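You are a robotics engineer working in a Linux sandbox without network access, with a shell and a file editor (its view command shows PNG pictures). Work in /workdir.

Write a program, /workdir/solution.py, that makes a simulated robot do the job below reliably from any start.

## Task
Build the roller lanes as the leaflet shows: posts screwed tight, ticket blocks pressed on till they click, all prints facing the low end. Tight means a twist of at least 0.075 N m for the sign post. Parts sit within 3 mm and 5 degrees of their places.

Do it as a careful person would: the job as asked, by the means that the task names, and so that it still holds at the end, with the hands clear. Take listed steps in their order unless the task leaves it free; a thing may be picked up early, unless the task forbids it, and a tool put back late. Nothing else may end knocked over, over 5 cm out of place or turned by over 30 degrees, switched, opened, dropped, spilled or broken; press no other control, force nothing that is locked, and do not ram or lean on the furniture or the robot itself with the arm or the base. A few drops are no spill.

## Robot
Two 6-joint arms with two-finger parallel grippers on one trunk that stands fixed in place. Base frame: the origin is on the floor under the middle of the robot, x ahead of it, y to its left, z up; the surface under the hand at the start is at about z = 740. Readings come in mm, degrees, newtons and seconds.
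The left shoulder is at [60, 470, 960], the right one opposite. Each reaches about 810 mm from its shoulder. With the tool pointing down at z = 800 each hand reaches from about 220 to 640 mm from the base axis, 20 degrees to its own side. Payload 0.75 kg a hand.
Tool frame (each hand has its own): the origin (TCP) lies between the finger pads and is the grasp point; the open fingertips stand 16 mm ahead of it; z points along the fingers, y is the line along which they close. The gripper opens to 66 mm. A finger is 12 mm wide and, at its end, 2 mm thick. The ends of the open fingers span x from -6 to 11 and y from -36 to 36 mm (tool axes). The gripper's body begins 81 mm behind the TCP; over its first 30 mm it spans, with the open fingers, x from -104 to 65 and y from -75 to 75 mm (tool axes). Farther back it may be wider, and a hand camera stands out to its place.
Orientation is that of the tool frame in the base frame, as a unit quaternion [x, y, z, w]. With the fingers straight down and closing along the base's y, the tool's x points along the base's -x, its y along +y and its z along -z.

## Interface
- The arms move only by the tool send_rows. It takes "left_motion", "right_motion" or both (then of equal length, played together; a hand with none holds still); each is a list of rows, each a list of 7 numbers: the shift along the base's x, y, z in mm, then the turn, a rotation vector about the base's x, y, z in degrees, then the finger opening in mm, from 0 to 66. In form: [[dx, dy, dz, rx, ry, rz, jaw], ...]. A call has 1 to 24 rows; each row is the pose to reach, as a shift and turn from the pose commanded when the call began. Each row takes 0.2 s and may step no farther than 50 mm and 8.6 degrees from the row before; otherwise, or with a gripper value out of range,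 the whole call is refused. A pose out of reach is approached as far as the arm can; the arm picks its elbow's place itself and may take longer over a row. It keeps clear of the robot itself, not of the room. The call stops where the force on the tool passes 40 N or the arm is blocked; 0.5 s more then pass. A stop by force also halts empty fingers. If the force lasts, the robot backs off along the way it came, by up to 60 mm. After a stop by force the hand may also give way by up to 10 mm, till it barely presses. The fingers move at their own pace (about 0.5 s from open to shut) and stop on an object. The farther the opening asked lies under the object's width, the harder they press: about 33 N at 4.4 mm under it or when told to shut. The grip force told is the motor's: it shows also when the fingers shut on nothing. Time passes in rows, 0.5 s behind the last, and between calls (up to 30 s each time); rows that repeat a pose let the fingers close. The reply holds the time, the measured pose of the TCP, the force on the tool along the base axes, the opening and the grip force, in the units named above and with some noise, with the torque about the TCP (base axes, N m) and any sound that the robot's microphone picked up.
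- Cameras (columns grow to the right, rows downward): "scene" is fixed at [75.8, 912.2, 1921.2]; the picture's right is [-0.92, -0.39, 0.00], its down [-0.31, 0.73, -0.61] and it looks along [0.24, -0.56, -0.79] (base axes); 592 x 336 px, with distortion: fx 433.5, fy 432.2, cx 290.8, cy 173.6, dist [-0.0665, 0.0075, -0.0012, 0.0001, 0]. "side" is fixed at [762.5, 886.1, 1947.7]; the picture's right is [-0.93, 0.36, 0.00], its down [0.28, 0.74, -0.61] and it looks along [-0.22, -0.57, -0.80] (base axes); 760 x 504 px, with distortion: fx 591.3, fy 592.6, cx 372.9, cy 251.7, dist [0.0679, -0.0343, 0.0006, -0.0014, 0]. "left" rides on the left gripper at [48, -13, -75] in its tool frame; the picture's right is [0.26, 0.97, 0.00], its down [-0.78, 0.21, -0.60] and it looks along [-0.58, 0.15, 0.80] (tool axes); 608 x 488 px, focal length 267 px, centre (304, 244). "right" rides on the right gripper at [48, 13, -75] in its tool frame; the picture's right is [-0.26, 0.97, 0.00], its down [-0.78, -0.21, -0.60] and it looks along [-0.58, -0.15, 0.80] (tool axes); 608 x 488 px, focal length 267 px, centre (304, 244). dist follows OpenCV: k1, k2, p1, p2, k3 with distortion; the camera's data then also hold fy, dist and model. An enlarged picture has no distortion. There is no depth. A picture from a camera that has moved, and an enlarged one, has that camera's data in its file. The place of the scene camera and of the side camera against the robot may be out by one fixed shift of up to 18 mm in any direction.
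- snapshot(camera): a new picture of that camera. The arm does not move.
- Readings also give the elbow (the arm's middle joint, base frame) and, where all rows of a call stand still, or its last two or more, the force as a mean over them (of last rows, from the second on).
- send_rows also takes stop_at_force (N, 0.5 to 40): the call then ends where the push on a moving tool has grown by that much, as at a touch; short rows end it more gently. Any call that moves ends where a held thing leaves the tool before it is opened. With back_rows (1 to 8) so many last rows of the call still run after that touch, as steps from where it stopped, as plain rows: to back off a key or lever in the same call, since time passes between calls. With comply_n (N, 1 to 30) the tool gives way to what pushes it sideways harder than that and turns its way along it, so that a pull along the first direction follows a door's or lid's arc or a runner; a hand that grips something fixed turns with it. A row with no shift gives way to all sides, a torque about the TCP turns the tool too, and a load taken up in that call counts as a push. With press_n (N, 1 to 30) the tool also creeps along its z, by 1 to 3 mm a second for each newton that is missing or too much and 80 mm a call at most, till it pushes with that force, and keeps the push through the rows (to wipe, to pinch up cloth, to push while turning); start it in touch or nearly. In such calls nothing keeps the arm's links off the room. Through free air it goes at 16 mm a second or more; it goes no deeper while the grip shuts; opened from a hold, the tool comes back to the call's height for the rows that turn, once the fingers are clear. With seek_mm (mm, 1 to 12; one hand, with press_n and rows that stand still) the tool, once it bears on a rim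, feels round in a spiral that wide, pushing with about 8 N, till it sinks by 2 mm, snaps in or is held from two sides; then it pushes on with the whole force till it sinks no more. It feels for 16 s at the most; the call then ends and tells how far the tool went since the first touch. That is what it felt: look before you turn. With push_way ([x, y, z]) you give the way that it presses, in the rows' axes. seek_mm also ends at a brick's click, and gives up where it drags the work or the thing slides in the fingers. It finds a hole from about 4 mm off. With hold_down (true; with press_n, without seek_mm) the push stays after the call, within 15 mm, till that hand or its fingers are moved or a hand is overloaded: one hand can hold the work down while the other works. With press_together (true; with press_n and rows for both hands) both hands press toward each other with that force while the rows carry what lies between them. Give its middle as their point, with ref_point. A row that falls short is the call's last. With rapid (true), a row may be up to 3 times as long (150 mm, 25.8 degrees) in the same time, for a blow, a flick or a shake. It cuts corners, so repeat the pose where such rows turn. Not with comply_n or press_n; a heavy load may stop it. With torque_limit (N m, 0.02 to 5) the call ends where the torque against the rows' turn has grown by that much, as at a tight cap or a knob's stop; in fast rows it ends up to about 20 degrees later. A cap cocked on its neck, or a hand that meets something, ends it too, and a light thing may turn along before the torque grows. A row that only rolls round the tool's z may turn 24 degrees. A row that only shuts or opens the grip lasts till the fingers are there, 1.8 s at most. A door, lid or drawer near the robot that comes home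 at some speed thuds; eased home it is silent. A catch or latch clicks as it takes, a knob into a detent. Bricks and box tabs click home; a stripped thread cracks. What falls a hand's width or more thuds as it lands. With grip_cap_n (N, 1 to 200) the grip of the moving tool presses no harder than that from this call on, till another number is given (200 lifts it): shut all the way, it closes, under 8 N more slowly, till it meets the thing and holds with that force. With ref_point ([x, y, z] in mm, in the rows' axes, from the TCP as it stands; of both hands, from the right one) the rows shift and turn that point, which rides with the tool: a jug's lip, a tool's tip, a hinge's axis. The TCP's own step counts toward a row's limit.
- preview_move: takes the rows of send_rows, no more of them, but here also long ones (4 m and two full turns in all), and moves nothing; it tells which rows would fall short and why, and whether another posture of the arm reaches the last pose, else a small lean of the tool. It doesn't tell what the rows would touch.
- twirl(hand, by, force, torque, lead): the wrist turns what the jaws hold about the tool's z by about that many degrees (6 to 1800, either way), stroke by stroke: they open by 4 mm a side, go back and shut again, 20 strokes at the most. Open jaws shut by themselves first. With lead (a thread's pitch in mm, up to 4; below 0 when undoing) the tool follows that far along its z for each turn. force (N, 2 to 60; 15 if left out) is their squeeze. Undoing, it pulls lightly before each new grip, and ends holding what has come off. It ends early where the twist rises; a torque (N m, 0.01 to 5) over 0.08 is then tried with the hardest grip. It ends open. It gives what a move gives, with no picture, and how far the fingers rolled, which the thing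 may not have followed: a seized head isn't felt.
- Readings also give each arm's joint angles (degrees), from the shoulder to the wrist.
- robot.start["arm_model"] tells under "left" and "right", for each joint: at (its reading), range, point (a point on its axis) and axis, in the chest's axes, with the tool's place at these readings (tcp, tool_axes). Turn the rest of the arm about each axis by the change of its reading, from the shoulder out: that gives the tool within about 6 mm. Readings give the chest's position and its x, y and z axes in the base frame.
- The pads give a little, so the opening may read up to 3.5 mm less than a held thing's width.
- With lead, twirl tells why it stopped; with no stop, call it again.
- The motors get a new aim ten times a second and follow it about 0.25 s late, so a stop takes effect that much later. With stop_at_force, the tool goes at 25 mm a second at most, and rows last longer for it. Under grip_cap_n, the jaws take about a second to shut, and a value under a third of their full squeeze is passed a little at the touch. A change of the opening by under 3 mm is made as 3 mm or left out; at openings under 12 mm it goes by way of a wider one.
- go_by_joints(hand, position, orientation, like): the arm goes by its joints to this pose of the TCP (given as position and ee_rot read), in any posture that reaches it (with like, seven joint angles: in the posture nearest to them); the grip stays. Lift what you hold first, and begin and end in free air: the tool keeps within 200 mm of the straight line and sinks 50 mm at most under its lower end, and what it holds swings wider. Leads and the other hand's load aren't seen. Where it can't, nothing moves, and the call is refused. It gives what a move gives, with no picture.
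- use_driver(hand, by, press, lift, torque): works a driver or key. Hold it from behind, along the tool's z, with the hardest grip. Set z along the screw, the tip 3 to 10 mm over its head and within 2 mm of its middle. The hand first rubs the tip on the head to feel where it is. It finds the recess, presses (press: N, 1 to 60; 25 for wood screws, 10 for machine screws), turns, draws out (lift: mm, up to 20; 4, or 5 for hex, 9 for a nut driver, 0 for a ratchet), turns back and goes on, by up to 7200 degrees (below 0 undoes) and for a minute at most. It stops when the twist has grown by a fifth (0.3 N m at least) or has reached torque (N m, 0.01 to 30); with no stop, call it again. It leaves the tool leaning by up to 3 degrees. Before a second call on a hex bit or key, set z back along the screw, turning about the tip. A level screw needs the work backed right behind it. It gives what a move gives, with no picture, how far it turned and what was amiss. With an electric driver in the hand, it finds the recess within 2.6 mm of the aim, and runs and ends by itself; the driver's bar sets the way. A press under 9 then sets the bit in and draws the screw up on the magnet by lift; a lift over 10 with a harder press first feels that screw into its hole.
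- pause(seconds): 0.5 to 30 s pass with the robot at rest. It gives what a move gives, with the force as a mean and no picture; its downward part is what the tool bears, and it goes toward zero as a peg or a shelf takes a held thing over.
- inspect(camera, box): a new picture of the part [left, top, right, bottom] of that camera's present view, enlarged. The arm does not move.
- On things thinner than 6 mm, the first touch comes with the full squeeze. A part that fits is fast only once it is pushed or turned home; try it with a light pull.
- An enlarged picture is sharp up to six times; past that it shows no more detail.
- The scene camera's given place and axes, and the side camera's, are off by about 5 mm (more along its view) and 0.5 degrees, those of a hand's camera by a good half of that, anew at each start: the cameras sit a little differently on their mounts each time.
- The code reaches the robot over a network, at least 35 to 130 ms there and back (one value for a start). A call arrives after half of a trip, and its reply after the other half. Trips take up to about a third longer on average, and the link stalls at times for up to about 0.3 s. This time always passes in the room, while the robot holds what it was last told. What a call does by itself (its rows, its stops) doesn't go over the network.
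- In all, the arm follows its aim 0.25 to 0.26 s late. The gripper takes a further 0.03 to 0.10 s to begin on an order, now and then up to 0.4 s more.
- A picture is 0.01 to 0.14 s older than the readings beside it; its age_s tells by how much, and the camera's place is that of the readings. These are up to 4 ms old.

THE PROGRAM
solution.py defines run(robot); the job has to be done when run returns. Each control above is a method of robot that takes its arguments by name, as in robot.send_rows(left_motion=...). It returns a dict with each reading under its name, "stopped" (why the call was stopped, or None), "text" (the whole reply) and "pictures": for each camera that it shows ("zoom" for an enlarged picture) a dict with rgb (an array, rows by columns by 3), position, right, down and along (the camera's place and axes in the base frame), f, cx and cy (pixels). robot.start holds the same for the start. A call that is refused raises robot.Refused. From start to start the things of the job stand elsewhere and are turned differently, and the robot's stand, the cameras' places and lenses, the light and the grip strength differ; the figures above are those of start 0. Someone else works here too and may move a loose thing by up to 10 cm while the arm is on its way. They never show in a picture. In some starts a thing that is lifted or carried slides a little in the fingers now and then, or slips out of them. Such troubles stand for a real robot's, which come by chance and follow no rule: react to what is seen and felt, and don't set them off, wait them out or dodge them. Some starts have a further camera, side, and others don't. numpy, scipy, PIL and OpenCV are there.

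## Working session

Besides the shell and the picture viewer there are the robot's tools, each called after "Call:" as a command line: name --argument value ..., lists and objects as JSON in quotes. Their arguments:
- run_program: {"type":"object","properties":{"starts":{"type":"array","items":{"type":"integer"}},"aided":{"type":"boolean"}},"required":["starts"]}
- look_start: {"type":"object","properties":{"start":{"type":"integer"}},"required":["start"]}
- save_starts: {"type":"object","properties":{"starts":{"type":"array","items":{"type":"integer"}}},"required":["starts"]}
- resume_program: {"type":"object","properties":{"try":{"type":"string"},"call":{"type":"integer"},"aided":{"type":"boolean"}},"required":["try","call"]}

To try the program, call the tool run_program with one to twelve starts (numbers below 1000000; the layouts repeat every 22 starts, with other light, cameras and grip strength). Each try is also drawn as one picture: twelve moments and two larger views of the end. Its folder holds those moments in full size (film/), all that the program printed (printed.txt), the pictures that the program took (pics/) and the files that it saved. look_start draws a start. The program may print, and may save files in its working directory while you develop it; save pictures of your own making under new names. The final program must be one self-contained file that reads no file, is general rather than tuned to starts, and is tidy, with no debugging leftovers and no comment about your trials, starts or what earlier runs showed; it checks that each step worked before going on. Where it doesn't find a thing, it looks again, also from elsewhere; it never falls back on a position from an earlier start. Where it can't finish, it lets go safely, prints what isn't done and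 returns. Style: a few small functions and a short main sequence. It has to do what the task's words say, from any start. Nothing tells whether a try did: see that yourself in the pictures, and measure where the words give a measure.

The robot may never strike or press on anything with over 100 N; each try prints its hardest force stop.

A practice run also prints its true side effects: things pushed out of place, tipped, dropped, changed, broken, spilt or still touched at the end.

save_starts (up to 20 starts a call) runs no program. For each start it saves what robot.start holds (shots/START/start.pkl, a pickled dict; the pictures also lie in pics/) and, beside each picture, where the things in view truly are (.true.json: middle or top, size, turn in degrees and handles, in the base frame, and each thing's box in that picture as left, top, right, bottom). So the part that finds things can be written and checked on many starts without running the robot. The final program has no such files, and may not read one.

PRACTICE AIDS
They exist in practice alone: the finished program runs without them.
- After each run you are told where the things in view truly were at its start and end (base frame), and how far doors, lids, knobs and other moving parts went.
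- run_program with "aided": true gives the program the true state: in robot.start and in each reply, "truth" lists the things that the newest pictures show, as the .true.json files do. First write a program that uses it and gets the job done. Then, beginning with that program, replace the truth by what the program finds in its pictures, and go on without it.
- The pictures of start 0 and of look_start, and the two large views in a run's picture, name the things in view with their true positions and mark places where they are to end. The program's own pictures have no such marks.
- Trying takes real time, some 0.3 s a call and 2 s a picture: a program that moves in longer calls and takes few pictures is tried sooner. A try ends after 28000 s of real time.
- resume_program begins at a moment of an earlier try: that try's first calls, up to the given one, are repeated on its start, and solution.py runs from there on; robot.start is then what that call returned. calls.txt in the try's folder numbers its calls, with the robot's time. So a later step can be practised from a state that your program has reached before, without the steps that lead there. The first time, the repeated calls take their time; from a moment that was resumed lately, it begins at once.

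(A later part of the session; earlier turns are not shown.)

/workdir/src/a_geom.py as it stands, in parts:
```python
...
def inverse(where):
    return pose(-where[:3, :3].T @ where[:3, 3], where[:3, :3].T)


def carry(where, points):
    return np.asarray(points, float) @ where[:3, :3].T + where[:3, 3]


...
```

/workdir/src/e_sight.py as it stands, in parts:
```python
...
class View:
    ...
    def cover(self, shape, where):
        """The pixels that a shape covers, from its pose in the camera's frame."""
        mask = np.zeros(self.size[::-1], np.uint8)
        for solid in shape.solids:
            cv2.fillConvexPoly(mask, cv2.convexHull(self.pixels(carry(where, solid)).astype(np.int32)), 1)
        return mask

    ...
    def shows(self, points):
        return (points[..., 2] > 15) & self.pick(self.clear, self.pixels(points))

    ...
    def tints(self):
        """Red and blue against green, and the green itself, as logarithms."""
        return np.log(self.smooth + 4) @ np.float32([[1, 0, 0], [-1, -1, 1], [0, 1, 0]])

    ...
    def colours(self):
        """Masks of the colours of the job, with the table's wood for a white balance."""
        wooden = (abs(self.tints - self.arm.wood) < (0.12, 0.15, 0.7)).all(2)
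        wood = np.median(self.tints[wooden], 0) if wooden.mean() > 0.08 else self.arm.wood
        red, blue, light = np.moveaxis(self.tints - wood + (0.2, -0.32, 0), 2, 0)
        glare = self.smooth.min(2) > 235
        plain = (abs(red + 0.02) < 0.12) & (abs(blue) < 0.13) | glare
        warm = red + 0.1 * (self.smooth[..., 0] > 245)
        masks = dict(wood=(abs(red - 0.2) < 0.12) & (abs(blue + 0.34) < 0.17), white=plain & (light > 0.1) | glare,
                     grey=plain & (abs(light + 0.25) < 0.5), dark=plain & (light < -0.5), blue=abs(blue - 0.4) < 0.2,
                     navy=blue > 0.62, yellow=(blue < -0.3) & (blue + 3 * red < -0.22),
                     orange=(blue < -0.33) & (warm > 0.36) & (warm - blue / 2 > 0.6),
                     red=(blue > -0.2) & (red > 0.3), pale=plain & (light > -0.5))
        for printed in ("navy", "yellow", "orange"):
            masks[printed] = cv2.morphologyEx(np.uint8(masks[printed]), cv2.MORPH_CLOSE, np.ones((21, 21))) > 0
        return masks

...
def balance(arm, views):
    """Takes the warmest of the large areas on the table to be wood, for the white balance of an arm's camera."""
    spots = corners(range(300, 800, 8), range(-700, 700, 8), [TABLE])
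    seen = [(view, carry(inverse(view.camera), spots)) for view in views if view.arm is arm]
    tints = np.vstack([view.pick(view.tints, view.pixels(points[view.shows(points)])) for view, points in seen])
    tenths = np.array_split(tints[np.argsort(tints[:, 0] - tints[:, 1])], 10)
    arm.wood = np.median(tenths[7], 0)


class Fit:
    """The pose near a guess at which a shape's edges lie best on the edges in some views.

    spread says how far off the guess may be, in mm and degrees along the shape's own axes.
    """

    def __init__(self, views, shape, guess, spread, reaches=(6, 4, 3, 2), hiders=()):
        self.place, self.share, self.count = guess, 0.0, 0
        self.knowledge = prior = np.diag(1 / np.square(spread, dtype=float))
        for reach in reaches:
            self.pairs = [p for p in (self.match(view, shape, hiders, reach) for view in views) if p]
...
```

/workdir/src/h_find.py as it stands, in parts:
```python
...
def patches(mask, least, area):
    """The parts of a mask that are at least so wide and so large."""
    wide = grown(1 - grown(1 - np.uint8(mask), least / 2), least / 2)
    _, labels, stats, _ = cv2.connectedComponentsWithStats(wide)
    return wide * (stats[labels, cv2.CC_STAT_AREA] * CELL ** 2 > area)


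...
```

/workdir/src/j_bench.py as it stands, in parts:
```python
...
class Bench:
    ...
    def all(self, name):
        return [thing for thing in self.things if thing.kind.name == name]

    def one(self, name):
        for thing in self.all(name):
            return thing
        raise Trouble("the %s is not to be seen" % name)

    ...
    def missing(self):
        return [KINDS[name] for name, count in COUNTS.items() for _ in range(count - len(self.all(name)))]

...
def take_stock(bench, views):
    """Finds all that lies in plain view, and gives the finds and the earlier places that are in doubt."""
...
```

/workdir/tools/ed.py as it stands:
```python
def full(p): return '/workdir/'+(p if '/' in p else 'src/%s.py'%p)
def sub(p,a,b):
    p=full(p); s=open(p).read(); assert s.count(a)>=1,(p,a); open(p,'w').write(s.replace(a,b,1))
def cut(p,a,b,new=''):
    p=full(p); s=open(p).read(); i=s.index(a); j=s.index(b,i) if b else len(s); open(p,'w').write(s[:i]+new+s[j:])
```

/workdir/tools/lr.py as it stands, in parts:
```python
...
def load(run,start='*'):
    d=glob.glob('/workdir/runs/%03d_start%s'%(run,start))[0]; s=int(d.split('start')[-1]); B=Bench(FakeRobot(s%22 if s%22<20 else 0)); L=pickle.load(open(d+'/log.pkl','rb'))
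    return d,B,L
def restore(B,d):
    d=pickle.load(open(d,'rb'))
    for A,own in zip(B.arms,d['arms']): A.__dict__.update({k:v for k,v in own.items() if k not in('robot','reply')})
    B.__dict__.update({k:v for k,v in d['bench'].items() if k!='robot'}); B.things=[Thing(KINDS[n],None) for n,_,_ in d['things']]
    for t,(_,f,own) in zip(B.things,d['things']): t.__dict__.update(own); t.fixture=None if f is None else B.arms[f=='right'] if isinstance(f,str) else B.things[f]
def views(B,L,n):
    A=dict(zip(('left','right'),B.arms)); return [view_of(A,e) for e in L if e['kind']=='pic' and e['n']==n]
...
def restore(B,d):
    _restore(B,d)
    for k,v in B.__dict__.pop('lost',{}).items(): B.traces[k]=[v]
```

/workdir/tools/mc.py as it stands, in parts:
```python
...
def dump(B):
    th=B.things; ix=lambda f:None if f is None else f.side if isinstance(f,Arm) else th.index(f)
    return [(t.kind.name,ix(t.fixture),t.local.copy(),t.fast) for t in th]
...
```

View /workdir/tmp/m.jpg

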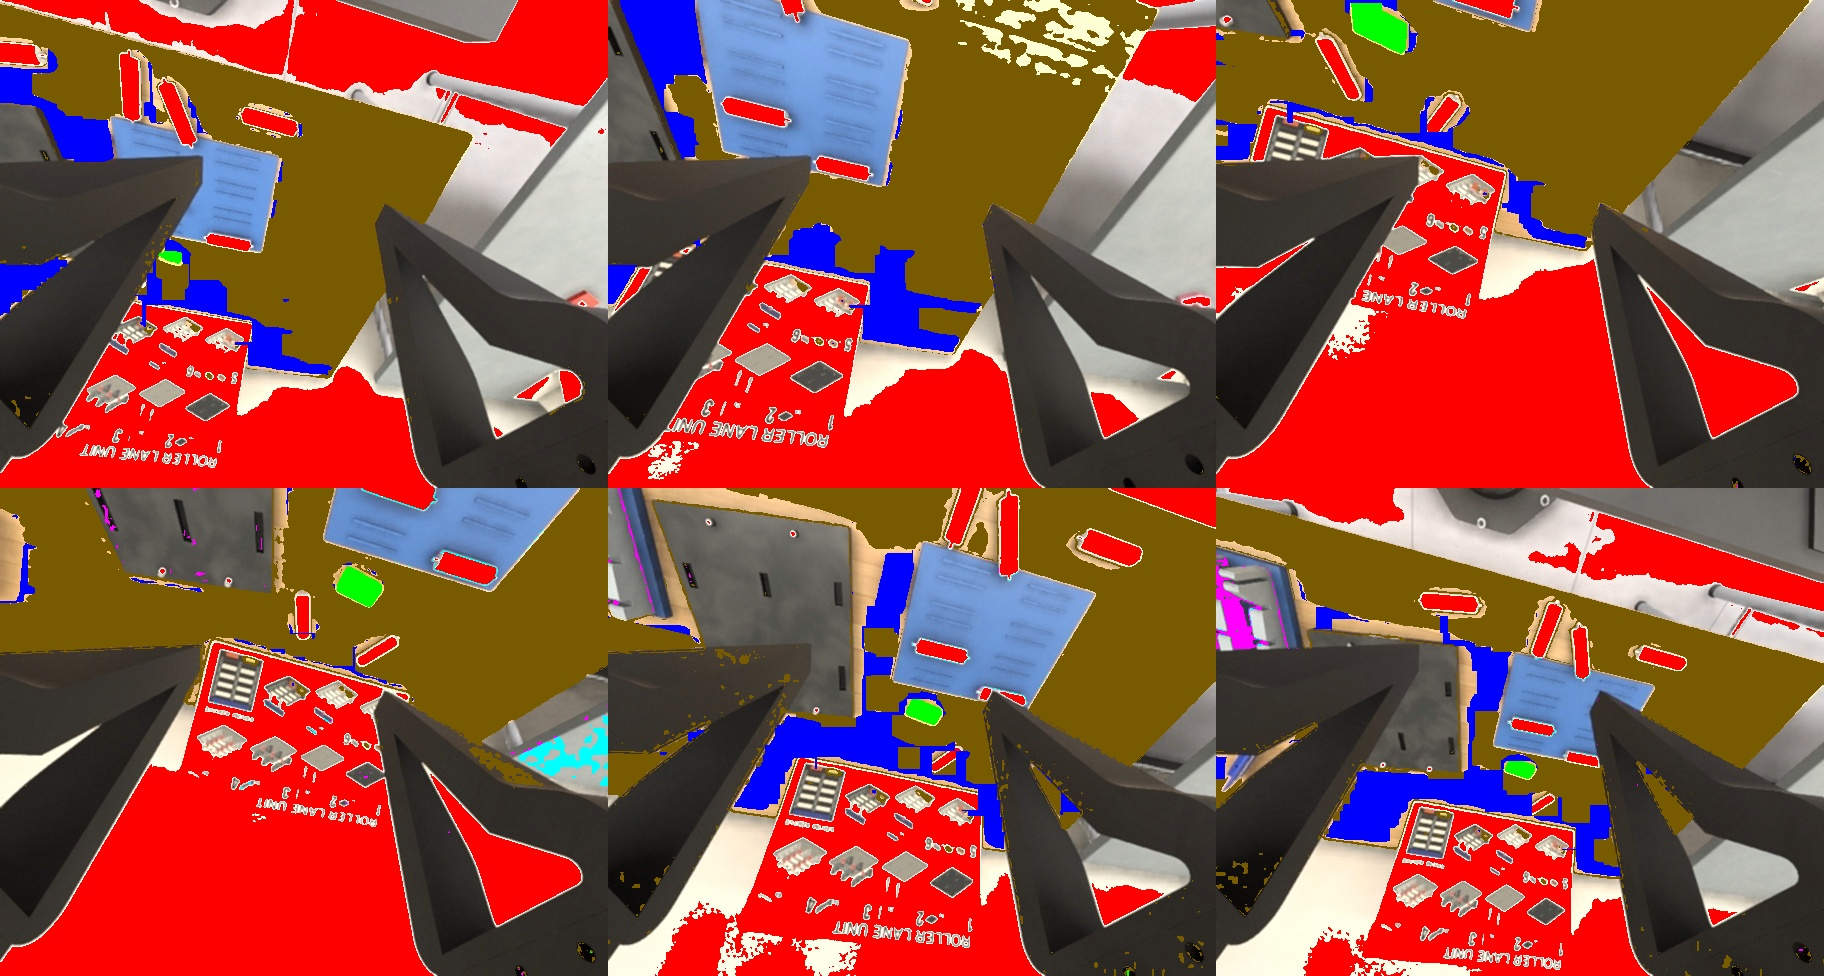

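```bash
cd /workdir/tools; cat > t181.py <<'EOF'
import glob,pickle,numpy as np
np.set_printoptions(precision=2,suppress=True,linewidth=200)
R={}
for d in sorted(glob.glob('/workdir/runs/0*_start*')):
    c=sorted(glob.glob(d+'/ck*.pkl'))
    if not c or not glob.glob(d+'/log.pkl'): continue
    try: a=pickle.load(open(c[0],'rb'))
    except Exception: continue
    if a['calls']>400: continue
    a=a['arms']
    if 'wood' in a[0]: R[int(d.split('start')[-1])]=(d.split('/')[-1],a[0]['wood'],a[1]['wood'])
print(len(R))
L=sorted(R.values(),key=lambda r:-max(r[1][2],r[2][2]))
for r in L[:16]+L[-4:]: print(*r)
W=np.array([w for r in L for w in r[1:]]); print(np.percentile(W,[0,5,50,95,100],axis=0))
pickle.dump([r[0] for r in L],open('/workdir/tmp/bright.pkl','wb'))
EOF
python3 t181.py
```

```text
71
055_start170 [ 0.1  -0.38  5.45] [ 0.21 -0.37  5.02]
051_start42 [ 0.11 -0.31  5.14] [ 0.18 -0.41  5.38]
033_start28 [np.float32(0.16917801), np.float32(-0.2787943), np.float32(5.145595)] [np.float32(0.14934874), np.float32(-0.2450962), np.float32(5.357147)]
032_start9 [np.float32(0.19228458), np.float32(-0.32224727), np.float32(5.3508997)] [np.float32(0.17034554), np.float32(-0.28651714), np.float32(5.2871876)]
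055_start188 [ 0.27 -0.39  5.19] [ 0.19 -0.33  5.34]
033_start38 [np.float32(0.16863966), np.float32(-0.32067633), np.float32(5.279004)] [np.float32(0.14598393), np.float32(-0.3137343), np.float32(5.3356695)]
052_start147 [ 0.19 -0.35  5.29] [ 0.21 -0.37  5.31]
032_start5 [np.float32(0.16532803), np.float32(-0.30939674), np.float32(5.302432)] [np.float32(0.20446706), np.float32(-0.31959057), np.float32(5.288369)]
036_start52 [ 0.21 -0.36  5.3 ] [ 0.18 -0.36  5.25]
052_start150 [ 0.27 -0.38  5.11] [ 0.17 -0.3   5.29]
054_start162 [ 0.16 -0.36  5.24] [ 0.21 -0.38  5.29]
052_start152 [ 0.22 -0.39  5.01] [ 0.17 -0.35  5.28]
051_start55 [ 0.2  -0.36  5.26] [ 0.23 -0.39  5.23]
032_start12 [np.float32(0.13915682), np.float32(-0.27214336), np.float32(5.0660005)] [np.float32(0.115155935), np.float32(-0.26894712), np.float32(5.2607574)]
031_start15 [np.float32(0.16337442), np.float32(-0.32607841), np.float32(5.2383995)] [np.float32(0.19301319), np.float32(-0.3732543), np.float32(5.256815)]
055_start174 [ 0.19 -0.35  5.12] [ 0.21 -0.35  5.26]
055_start173 [ 0.19 -0.34  5.03] [ 0.22 -0.37  4.97]
055_start181 [ 0.22 -0.36  5.02] [ 0.26 -0.38  5.02]
031_start7 [np.float32(0.14699125), np.float32(-0.2652459), np.float32(4.9736257)] [np.float32(0.13608837), np.float32(-0.25236773), np.float32(5.0023685)]
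053_start154 [ 0.2  -0.32  4.99] [ 0.2  -0.33  4.92]
[[ 0.09 -0.44  4.83]
 [ 0.13 -0.39  4.97]
 [ 0.19 -0.34  5.13]
 [ 0.24 -0.25  5.3 ]
 [ 0.28 -0.2   5.45]]
```

```bash
cd /workdir/tools; python3 - <<'EOF'
from ed import *
sub('e_sight','''        wooden = (abs(self.tints - self.arm.wood) < (0.12, 0.15, 0.7)).all(2)
''','''        burnt, glare = self.smooth[..., 0] > 248, self.smooth.min(2) > 235
        wooden = (abs(self.tints - self.arm.wood) < (0.12, 0.15, 0.7)).all(2) & ~burnt
''')
sub('e_sight','''        glare = self.smooth.min(2) > 235
        plain =''','''        red = np.where(burnt & (blue < -0.13), np.maximum(red, 0.1), red)
        plain =''')
sub('e_sight','warm = red + 0.1 * (self.smooth[..., 0] > 245)','warm = red + 0.1 * burnt')
sub('e_sight','''    tenths = np.array_split(tints[np.argsort(tints[:, 0] - tints[:, 1])], 10)
    arm.wood = np.median(tenths[7], 0)
''','''    wood = np.median(np.array_split(tints[np.argsort(tints[:, 0] - tints[:, 1])], 10)[7], 0)
    unburnt = (abs(tints - wood) < (0.2, 0.15, 0.5)).all(1) & (tints[:, 0] + tints[:, 2] < np.log(250))
    arm.wood = np.median(tints[unburnt], 0) if wood[0] + wood[2] > np.log(245) and unburnt.any() else wood
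''')
EOF
cat > t180.py <<'EOF'
from lr import *
rows=[]
for run,start,side in ((55,170,0),(51,42,1),(55,188,1)):
    d,B,L=load(run,start); restore(B,sorted(glob.glob(d+'/ck*.pkl'))[0])
    V=views(B,L,1)[2:14]; print(len(V),[A.wood for A in B.arms])
    for A in B.arms: balance(A,V)
    print([A.wood for A in B.arms])
    ims=[]
    for v in [V[6*side+k] for k in (1,3,4)]:
        im=v.rgb[:,:,::-1].copy(); m=v.colours['white']; im2=im.copy(); im2[v.colours['wood']]=(0,90,120); im2[v.colours['grey']]=(255,255,0); im2[v.colours['dark']]=(255,0,255); im2[m]=(0,0,255); im2[v.colours['yellow']]=(0,255,0); im2[v.colours['orange']]=(255,0,0)
        ims.append(im2)
    rows.append(np.hstack(ims))
    B.things=[]; off.say=print
    print(len(take_stock(B,V)), B.missing())
cv2.imwrite('/workdir/tmp/m.jpg',cv2.resize(np.vstack(rows),None,fx=.8,fy=.8))
EOF
python3 t180.py
```

```text
12 [array([ 0.1 , -0.38,  5.45], dtype=float32), array([ 0.21, -0.37,  5.02], dtype=float32)]
[array([ 0.21, -0.36,  5.24], dtype=float32), array([ 0.21, -0.37,  5.01], dtype=float32)]
  locate deck 1.07@532,-19
  locate mat 1.07@472,288
  locate holder 1.00@433,-300
  locate yellow block 1.07@614,229
  locate orange block 1.04@427,139
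  locate header 0.91@716,-335
  locate roller 0.91@715,305 0.95@324,392 0.97@327,202 0.94@684,160 0.85@345,265 0.98@498,225 0.99@551,350 0.99@321,58 0.60@793,96 0.49@810,308 0.65@782,219
0 []
12 [array([ 0.11, -0.31,  5.14], dtype=float32), array([ 0.18, -0.41,  5.38], dtype=float32)]
[array([ 0.11, -0.31,  5.15], dtype=float32), array([ 0.28, -0.42,  5.19], dtype=float32)]
  locate deck 1.15@410,146
  locate mat 1.18@416,444
  locate holder 1.03@403,-160
  locate yellow block 1.09@691,238
  locate orange block 1.17@600,372
  locate header 1.02@709,-226
  locate roller 1.04@677,105 0.98@400,642 1.07@495,507 1.03@338,505 1.04@443,382 1.04@585,579 1.04@290,615 1.02@288,271
0 []
12 [array([ 0.27, -0.39,  5.19], dtype=float32), array([ 0.19, -0.33,  5.34], dtype=float32)]
[array([ 0.27, -0.39,  5.19], dtype=float32), array([ 0.2 , -0.34,  5.29], dtype=float32)]
  locate deck 1.08@577,43
  locate mat 1.05@513,345
  locate holder 1.05@533,-263
  locate yellow block 1.11@648,250
  locate orange block 1.01@706,389
  locate header 1.14@760,-286
  locate roller 1.05@728,242 1.01@640,519 1.02@592,284 1.03@365,368 1.02@538,408 1.05@513,293 1.01@440,226 1.04@494,475
0 []
```

View /workdir/tmp/m.jpg

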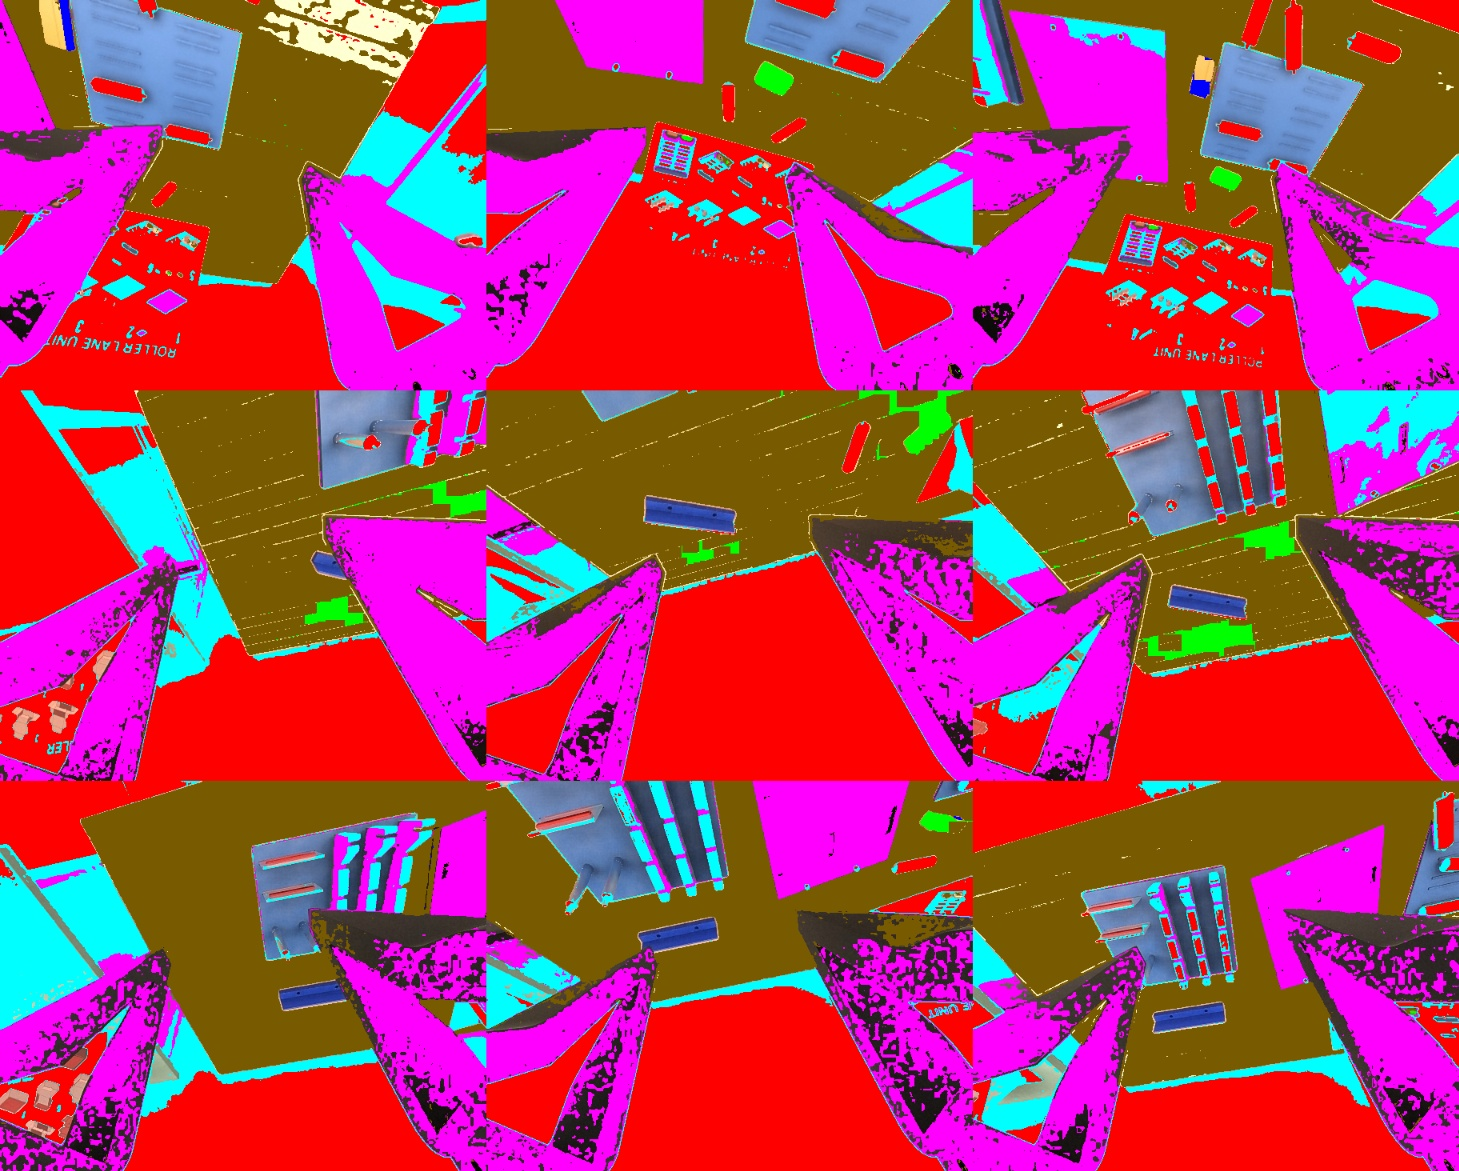

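```bash
cd /workdir/tools; cat > t182.py <<'EOF'
from lr import *
for run,start,side in ((55,170,0),(51,42,1),(52,147,0),(36,52,0)):
    d,B,L=load(run,start); restore(B,sorted(glob.glob(d+'/ck*.pkl'))[0])
    V=views(B,L,1)[2:34]
    for A in B.arms: balance(A,V[:12])
    print(start,B.arms[side].wood)
    for name in ('orange block','yellow block'):
        t=B.one(name); px=[]
        for v in V:
            if v.arm is B.arms[side] and v.shows(carry(inverse(v.camera),t.middle)):
                m=cv2.erode(v.cover(t.shape,inverse(v.camera)@t.place),np.ones((5,5)))*v.clear>0
                px.append(np.c_[v.smooth[m],(v.tints-v.arm.wood+(.2,-.32,0))[m],v.colours[name[:6]][m]])
        if px:
            px=np.vstack(px); b=px[:,0]>248; print(name,len(px),b.mean(),px[:,-1].mean()); 
            if b.any(): print(np.percentile(px[b],[5,50,95],axis=0))
    px=np.vstack([np.c_[v.smooth[m],(v.tints-v.arm.wood+(.2,-.32,0))[m]] for v in V[:12] if v.arm is B.arms[side] for m in [(cv2.morphologyEx(np.uint8(v.colours['wood']),cv2.MORPH_CLOSE,np.ones((7,7)))>0)&(v.smooth[...,0]>248)]])
    print('wood\n',np.percentile(px,[0.1,1,50,99,99.9],axis=0))
EOF
python3 t182.py
```

```text
170 [ 0.21 -0.36  5.24]
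orange block 16893 0.867282306280708 0.3771384597170426
[[251.68 178.84  74.99   0.01  -0.81  -0.03   0.  ]
 [254.48 224.9  131.7    0.11  -0.49   0.19   0.  ]
 [254.98 249.23 161.06   0.33  -0.38   0.29   1.  ]]
yellow block 8435 0.7280379371665678 0.9943094250148192
[[252.27 245.99  70.61  -0.02  -1.17   0.28   1.  ]
 [254.49 254.48  86.32  -0.01  -1.01   0.31   1.  ]
 [254.98 254.97 105.41   0.01  -0.82   0.32   1.  ]]
wood
 [[248.1  195.23 127.93  -0.02  -0.45   0.05]
 [248.86 200.51 133.93  -0.02  -0.37   0.08]
 [254.18 243.46 170.21   0.03  -0.31   0.27]
 [254.99 254.99 203.89   0.21  -0.18   0.32]
 [255.   255.   206.73   0.23  -0.16   0.32]]
42 [ 0.28 -0.42  5.19]
orange block 3584 0.44363839285714285 0.9994419642857143
[[249.27 138.33  58.51   0.25  -0.78  -0.23   1.  ]
 [253.38 153.73  67.42   0.41  -0.69  -0.13   1.  ]
 [254.68 180.79  93.73   0.5   -0.54   0.03   1.  ]]
yellow block 4263 0.5916021581046211 1.0
[[249.92 211.85  16.58  -0.09  -2.25   0.18   1.  ]
 [253.73 253.65  61.14  -0.08  -1.27   0.36   1.  ]
 [254.82 254.82 156.02   0.09  -0.38   0.36   1.  ]]
wood
 [[248.05 186.86 118.83  -0.09  -0.42   0.06]
 [248.48 189.79 124.8   -0.09  -0.34   0.08]
 [253.71 221.03 147.97   0.05  -0.29   0.22]
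 [254.93 254.35 185.53   0.19  -0.2    0.36]
 [254.98 254.9  191.63   0.2   -0.18   0.37]]
147 [ 0.19 -0.35  5.29]
orange block 13188 0.722854109796785 0.9961328480436761
[[250.42 162.71  85.64   0.27  -0.61  -0.18   1.  ]
 [253.89 179.93  96.7    0.35  -0.56  -0.08   1.  ]
 [254.84 195.91 107.41   0.45  -0.52   0.01   1.  ]]
yellow block 3906 0.6182795698924731 1.0
[[251.38 249.07 107.85   0.01  -0.8    0.24   1.  ]
 [253.99 254.03 116.89   0.01  -0.73   0.26   1.  ]
 [254.88 254.87 136.3    0.03  -0.58   0.26   1.  ]]
wood
 [[248.02 204.04 142.23   0.05  -0.33   0.05]
 [248.15 206.21 145.     0.06  -0.32   0.06]
 [253.47 221.07 162.3    0.15  -0.27   0.12]
 [254.94 242.01 186.85   0.2   -0.22   0.21]
 [254.99 244.81 189.72   0.21  -0.2    0.22]]
52 [ 0.21 -0.36  5.25]
orange block 2732 0.66398243045388 0.9952415812591509
[[250.15 160.49  78.37   0.29  -0.66  -0.15   1.  ]
 [253.86 180.14 109.06   0.33  -0.45  -0.04   1.  ]
 [254.85 188.39 116.98   0.44  -0.42   0.01   1.  ]]Traceback (most recent call last):
  File "/workdir/tools/t182.py", line 8, in <module>
    t=B.one(name); px=[]
  File "/workdir/src/j_bench.py", line 37, in one
    raise Trouble("the %s is not to be seen" % name)
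off.Trouble: the yellow block is not to be seen
```

```bash
cd /workdir/tools; python3 - <<'EOF'
from ed import *
sub('e_sight','burnt, glare = self.smooth[..., 0] > 248,','burnt, glare = self.smooth[..., 0] > 243,')
sub('e_sight','''        warm = red + 0.1 * burnt
''','''        warm = red + 0.3 * (burnt & (self.smooth[..., 1] < 245) & (abs(blue + 0.62) < 0.2))
''')
EOF
sed -n '/def colours/,/return masks/p' ../src/e_sight.py; python3 t180.py | grep -v roller; sed -i 's/,(36,52,0))/,(52,150,1),(54,162,0),(55,188,0))/' t182.py; python3 t182.py | grep block
```

```text
    def colours(self):
        """Masks of the colours of the job, with the table's wood for a white balance."""
        burnt, glare = self.smooth[..., 0] > 243, self.smooth.min(2) > 235
        wooden = (abs(self.tints - self.arm.wood) < (0.12, 0.15, 0.7)).all(2) & ~burnt
        wood = np.median(self.tints[wooden], 0) if wooden.mean() > 0.08 else self.arm.wood
        red, blue, light = np.moveaxis(self.tints - wood + (0.2, -0.32, 0), 2, 0)
        red = np.where(burnt & (blue < -0.13), np.maximum(red, 0.1), red)
        plain = (abs(red + 0.02) < 0.12) & (abs(blue) < 0.13) | glare
        warm = red + 0.3 * (burnt & (self.smooth[..., 1] < 245) & (abs(blue + 0.62) < 0.2))
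        masks = dict(wood=(abs(red - 0.2) < 0.12) & (abs(blue + 0.34) < 0.17), white=plain & (light > 0.1) | glare,
                     grey=plain & (abs(light + 0.25) < 0.5), dark=plain & (light < -0.5), blue=abs(blue - 0.4) < 0.2,
                     navy=blue > 0.62, yellow=(blue < -0.3) & (blue + 3 * red < -0.22),
                     orange=(blue < -0.33) & (warm > 0.36) & (warm - blue / 2 > 0.6),
                     red=(blue > -0.2) & (red > 0.3), pale=plain & (light > -0.5))
        for printed in ("navy", "yellow", "orange"):
            masks[printed] = cv2.morphologyEx(np.uint8(masks[printed]), cv2.MORPH_CLOSE, np.ones((21, 21))) > 0
        return masks
12 [array([ 0.1 , -0.38,  5.45], dtype=float32), array([ 0.21, -0.37,  5.02], dtype=float32)]
[array([ 0.21, -0.36,  5.24], dtype=float32), array([ 0.21, -0.37,  5.01], dtype=float32)]
  locate deck 1.07@532,-19
  locate mat 1.07@472,288
  locate holder 1.00@433,-300
  locate yellow block 1.07@614,229
  locate orange block 1.11@427,139
  locate header 0.91@716,-335
0 []
12 [array([ 0.11, -0.31,  5.14], dtype=float32), array([ 0.18, -0.41,  5.38], dtype=float32)]
[array([ 0.11, -0.31,  5.15], dtype=float32), array([ 0.28, -0.42,  5.19], dtype=float32)]
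  locate deck 1.15@410,146
  locate mat 1.18@416,444
  locate holder 1.03@403,-160
  locate yellow block 1.09@691,238
  locate orange block 1.17@600,372
  locate header 1.02@709,-226
0 []
12 [array([ 0.27, -0.39,  5.19], dtype=float32), array([ 0.19, -0.33,  5.34], dtype=float32)]
[array([ 0.27, -0.39,  5.19], dtype=float32), array([ 0.2 , -0.34,  5.29], dtype=float32)]
  locate deck 1.08@577,43
  locate mat 1.05@513,345
  locate holder 1.05@533,-263
  locate yellow block 1.09@648,250
  locate orange block 1.03@705,388
  locate header 1.14@760,-286
0 []
orange block 16893 0.867282306280708 0.8243651216480199
yellow block 8435 0.7280379371665678 0.9943094250148192
orange block 3584 0.44363839285714285 1.0
yellow block 4263 0.5916021581046211 0.9739619985925405
orange block 13188 0.722854109796785 0.9968911131331514
yellow block 3906 0.6182795698924731 0.9997439836149513
orange block 1770 0.44689265536723166 1.0
yellow block 1314 0.1872146118721461 0.9992389649923896
orange block 2664 0.2361111111111111 1.0
yellow block 5693 0.32619005796592304 0.9931494818197787
orange block 3087 0.5863297700032394 0.9102688694525429
yellow block 16021 0.3955433493539729 0.7208663628986954
```

View /workdir/tmp/m.jpg

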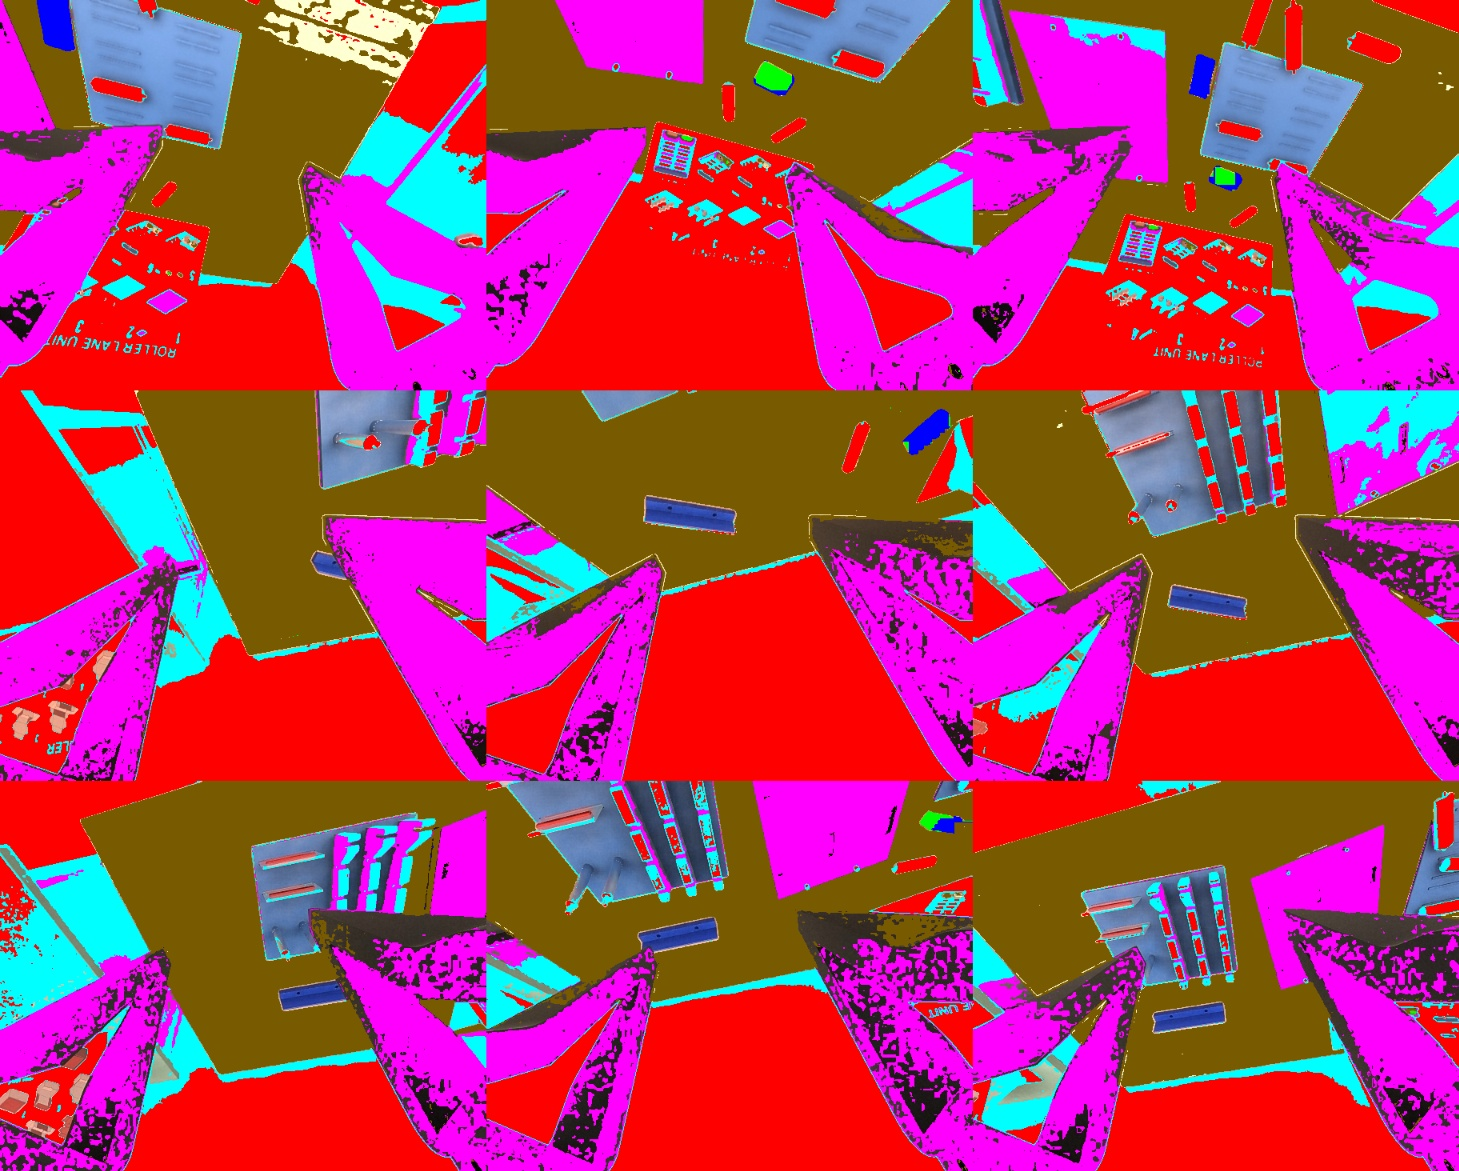

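```bash
cd /workdir/tools; grep -n "wood" ../src/d_arm.py; python3 - <<'EOF'
from ed import *
cut('e_sight','        burnt, glare = self','        masks = dict(wood','''        bright, glare = self.smooth > 244, self.smooth.min(2) > 238
        burnt = bright[..., 0] & self.arm.dazzled
        wooden = (abs(self.tints - self.arm.wood) < (0.12, 0.15, 0.7)).all(2) & ~burnt
        wood = np.median(self.tints[wooden], 0) if wooden.mean() > 0.08 else self.arm.wood
        red, blue, light = np.moveaxis(self.tints - wood + (0.2, -0.32, 0), 2, 0)
        red = np.where(burnt & (abs(blue + 0.4) < 0.27), np.maximum(red, 0.1), red)
        plain = (abs(red + 0.02) < 0.12) & (abs(blue) < 0.13) | glare
        warm = red + 0.1 * bright[..., 0] + 0.2 * patches(burnt & ~bright[..., 1] & (abs(blue + 0.62) < 0.2), 12, 0)
''')
cut('e_sight','    unburnt = (abs','\n\nclass Fit','''    unburnt = (abs(tints - wood) < (0.2, 0.15, 0.5)).all(1) & (tints[:, 0] + tints[:, 2] < np.log(250))
    arm.dazzled = wood[0] + wood[2] > np.log(255) and unburnt.any()
    arm.wood = np.median(tints[unburnt], 0) if arm.dazzled else wood
''')
EOF
python3 t180.py | grep -v "deck\|mat\|holder\|header"; python3 t182.py | grep block
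```

```text
30:        self.jaw, self.wood, self.snapped = 66.0, None, False
12 [array([ 0.1 , -0.38,  5.45], dtype=float32), array([ 0.21, -0.37,  5.02], dtype=float32)]
[array([ 0.21, -0.36,  5.24], dtype=float32), array([ 0.21, -0.37,  5.01], dtype=float32)]
  locate yellow block 1.07@614,229
  locate orange block 1.11@427,139
  locate roller 0.91@715,305 0.95@324,392 0.97@327,202 0.94@684,160 0.85@345,265 0.98@498,225 0.99@551,350 0.99@321,58 0.60@793,96 0.49@810,308 0.65@782,219
0 []
12 [array([ 0.11, -0.31,  5.14], dtype=float32), array([ 0.18, -0.41,  5.38], dtype=float32)]
[array([ 0.11, -0.31,  5.15], dtype=float32), array([ 0.28, -0.42,  5.19], dtype=float32)]
  locate yellow block 1.09@691,238
  locate orange block 1.17@600,372
  locate roller 1.04@677,105 0.98@400,642 1.07@495,507 1.03@338,505 1.04@443,382 1.04@585,579 1.04@290,615 1.02@288,271
0 []
12 [array([ 0.27, -0.39,  5.19], dtype=float32), array([ 0.19, -0.33,  5.34], dtype=float32)]
[array([ 0.27, -0.39,  5.19], dtype=float32), array([ 0.19, -0.33,  5.34], dtype=float32)]
  locate yellow block 1.11@648,250
  locate orange block 1.01@706,388
  locate roller 1.04@728,242 1.00@640,519 1.02@365,368 1.02@592,284 1.03@539,408 1.04@513,293 0.99@440,227 1.04@494,475
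0 []
orange block 16893 0.867282306280708 0.6986325697034275
yellow block 8435 0.7280379371665678 0.9943094250148192
orange block 3584 0.44363839285714285 1.0
yellow block 4263 0.5916021581046211 0.9784189537884119
orange block 13188 0.722854109796785 0.998559296329997
yellow block 3906 0.6182795698924731 1.0
orange block 1770 0.44689265536723166 1.0
yellow block 1314 0.1872146118721461 0.9992389649923896
orange block 2664 0.2361111111111111 1.0
yellow block 5693 0.32619005796592304 1.0
orange block 3087 0.5863297700032394 0.9164237123420796
yellow block 16021 0.3955433493539729 0.8114349915735597
```

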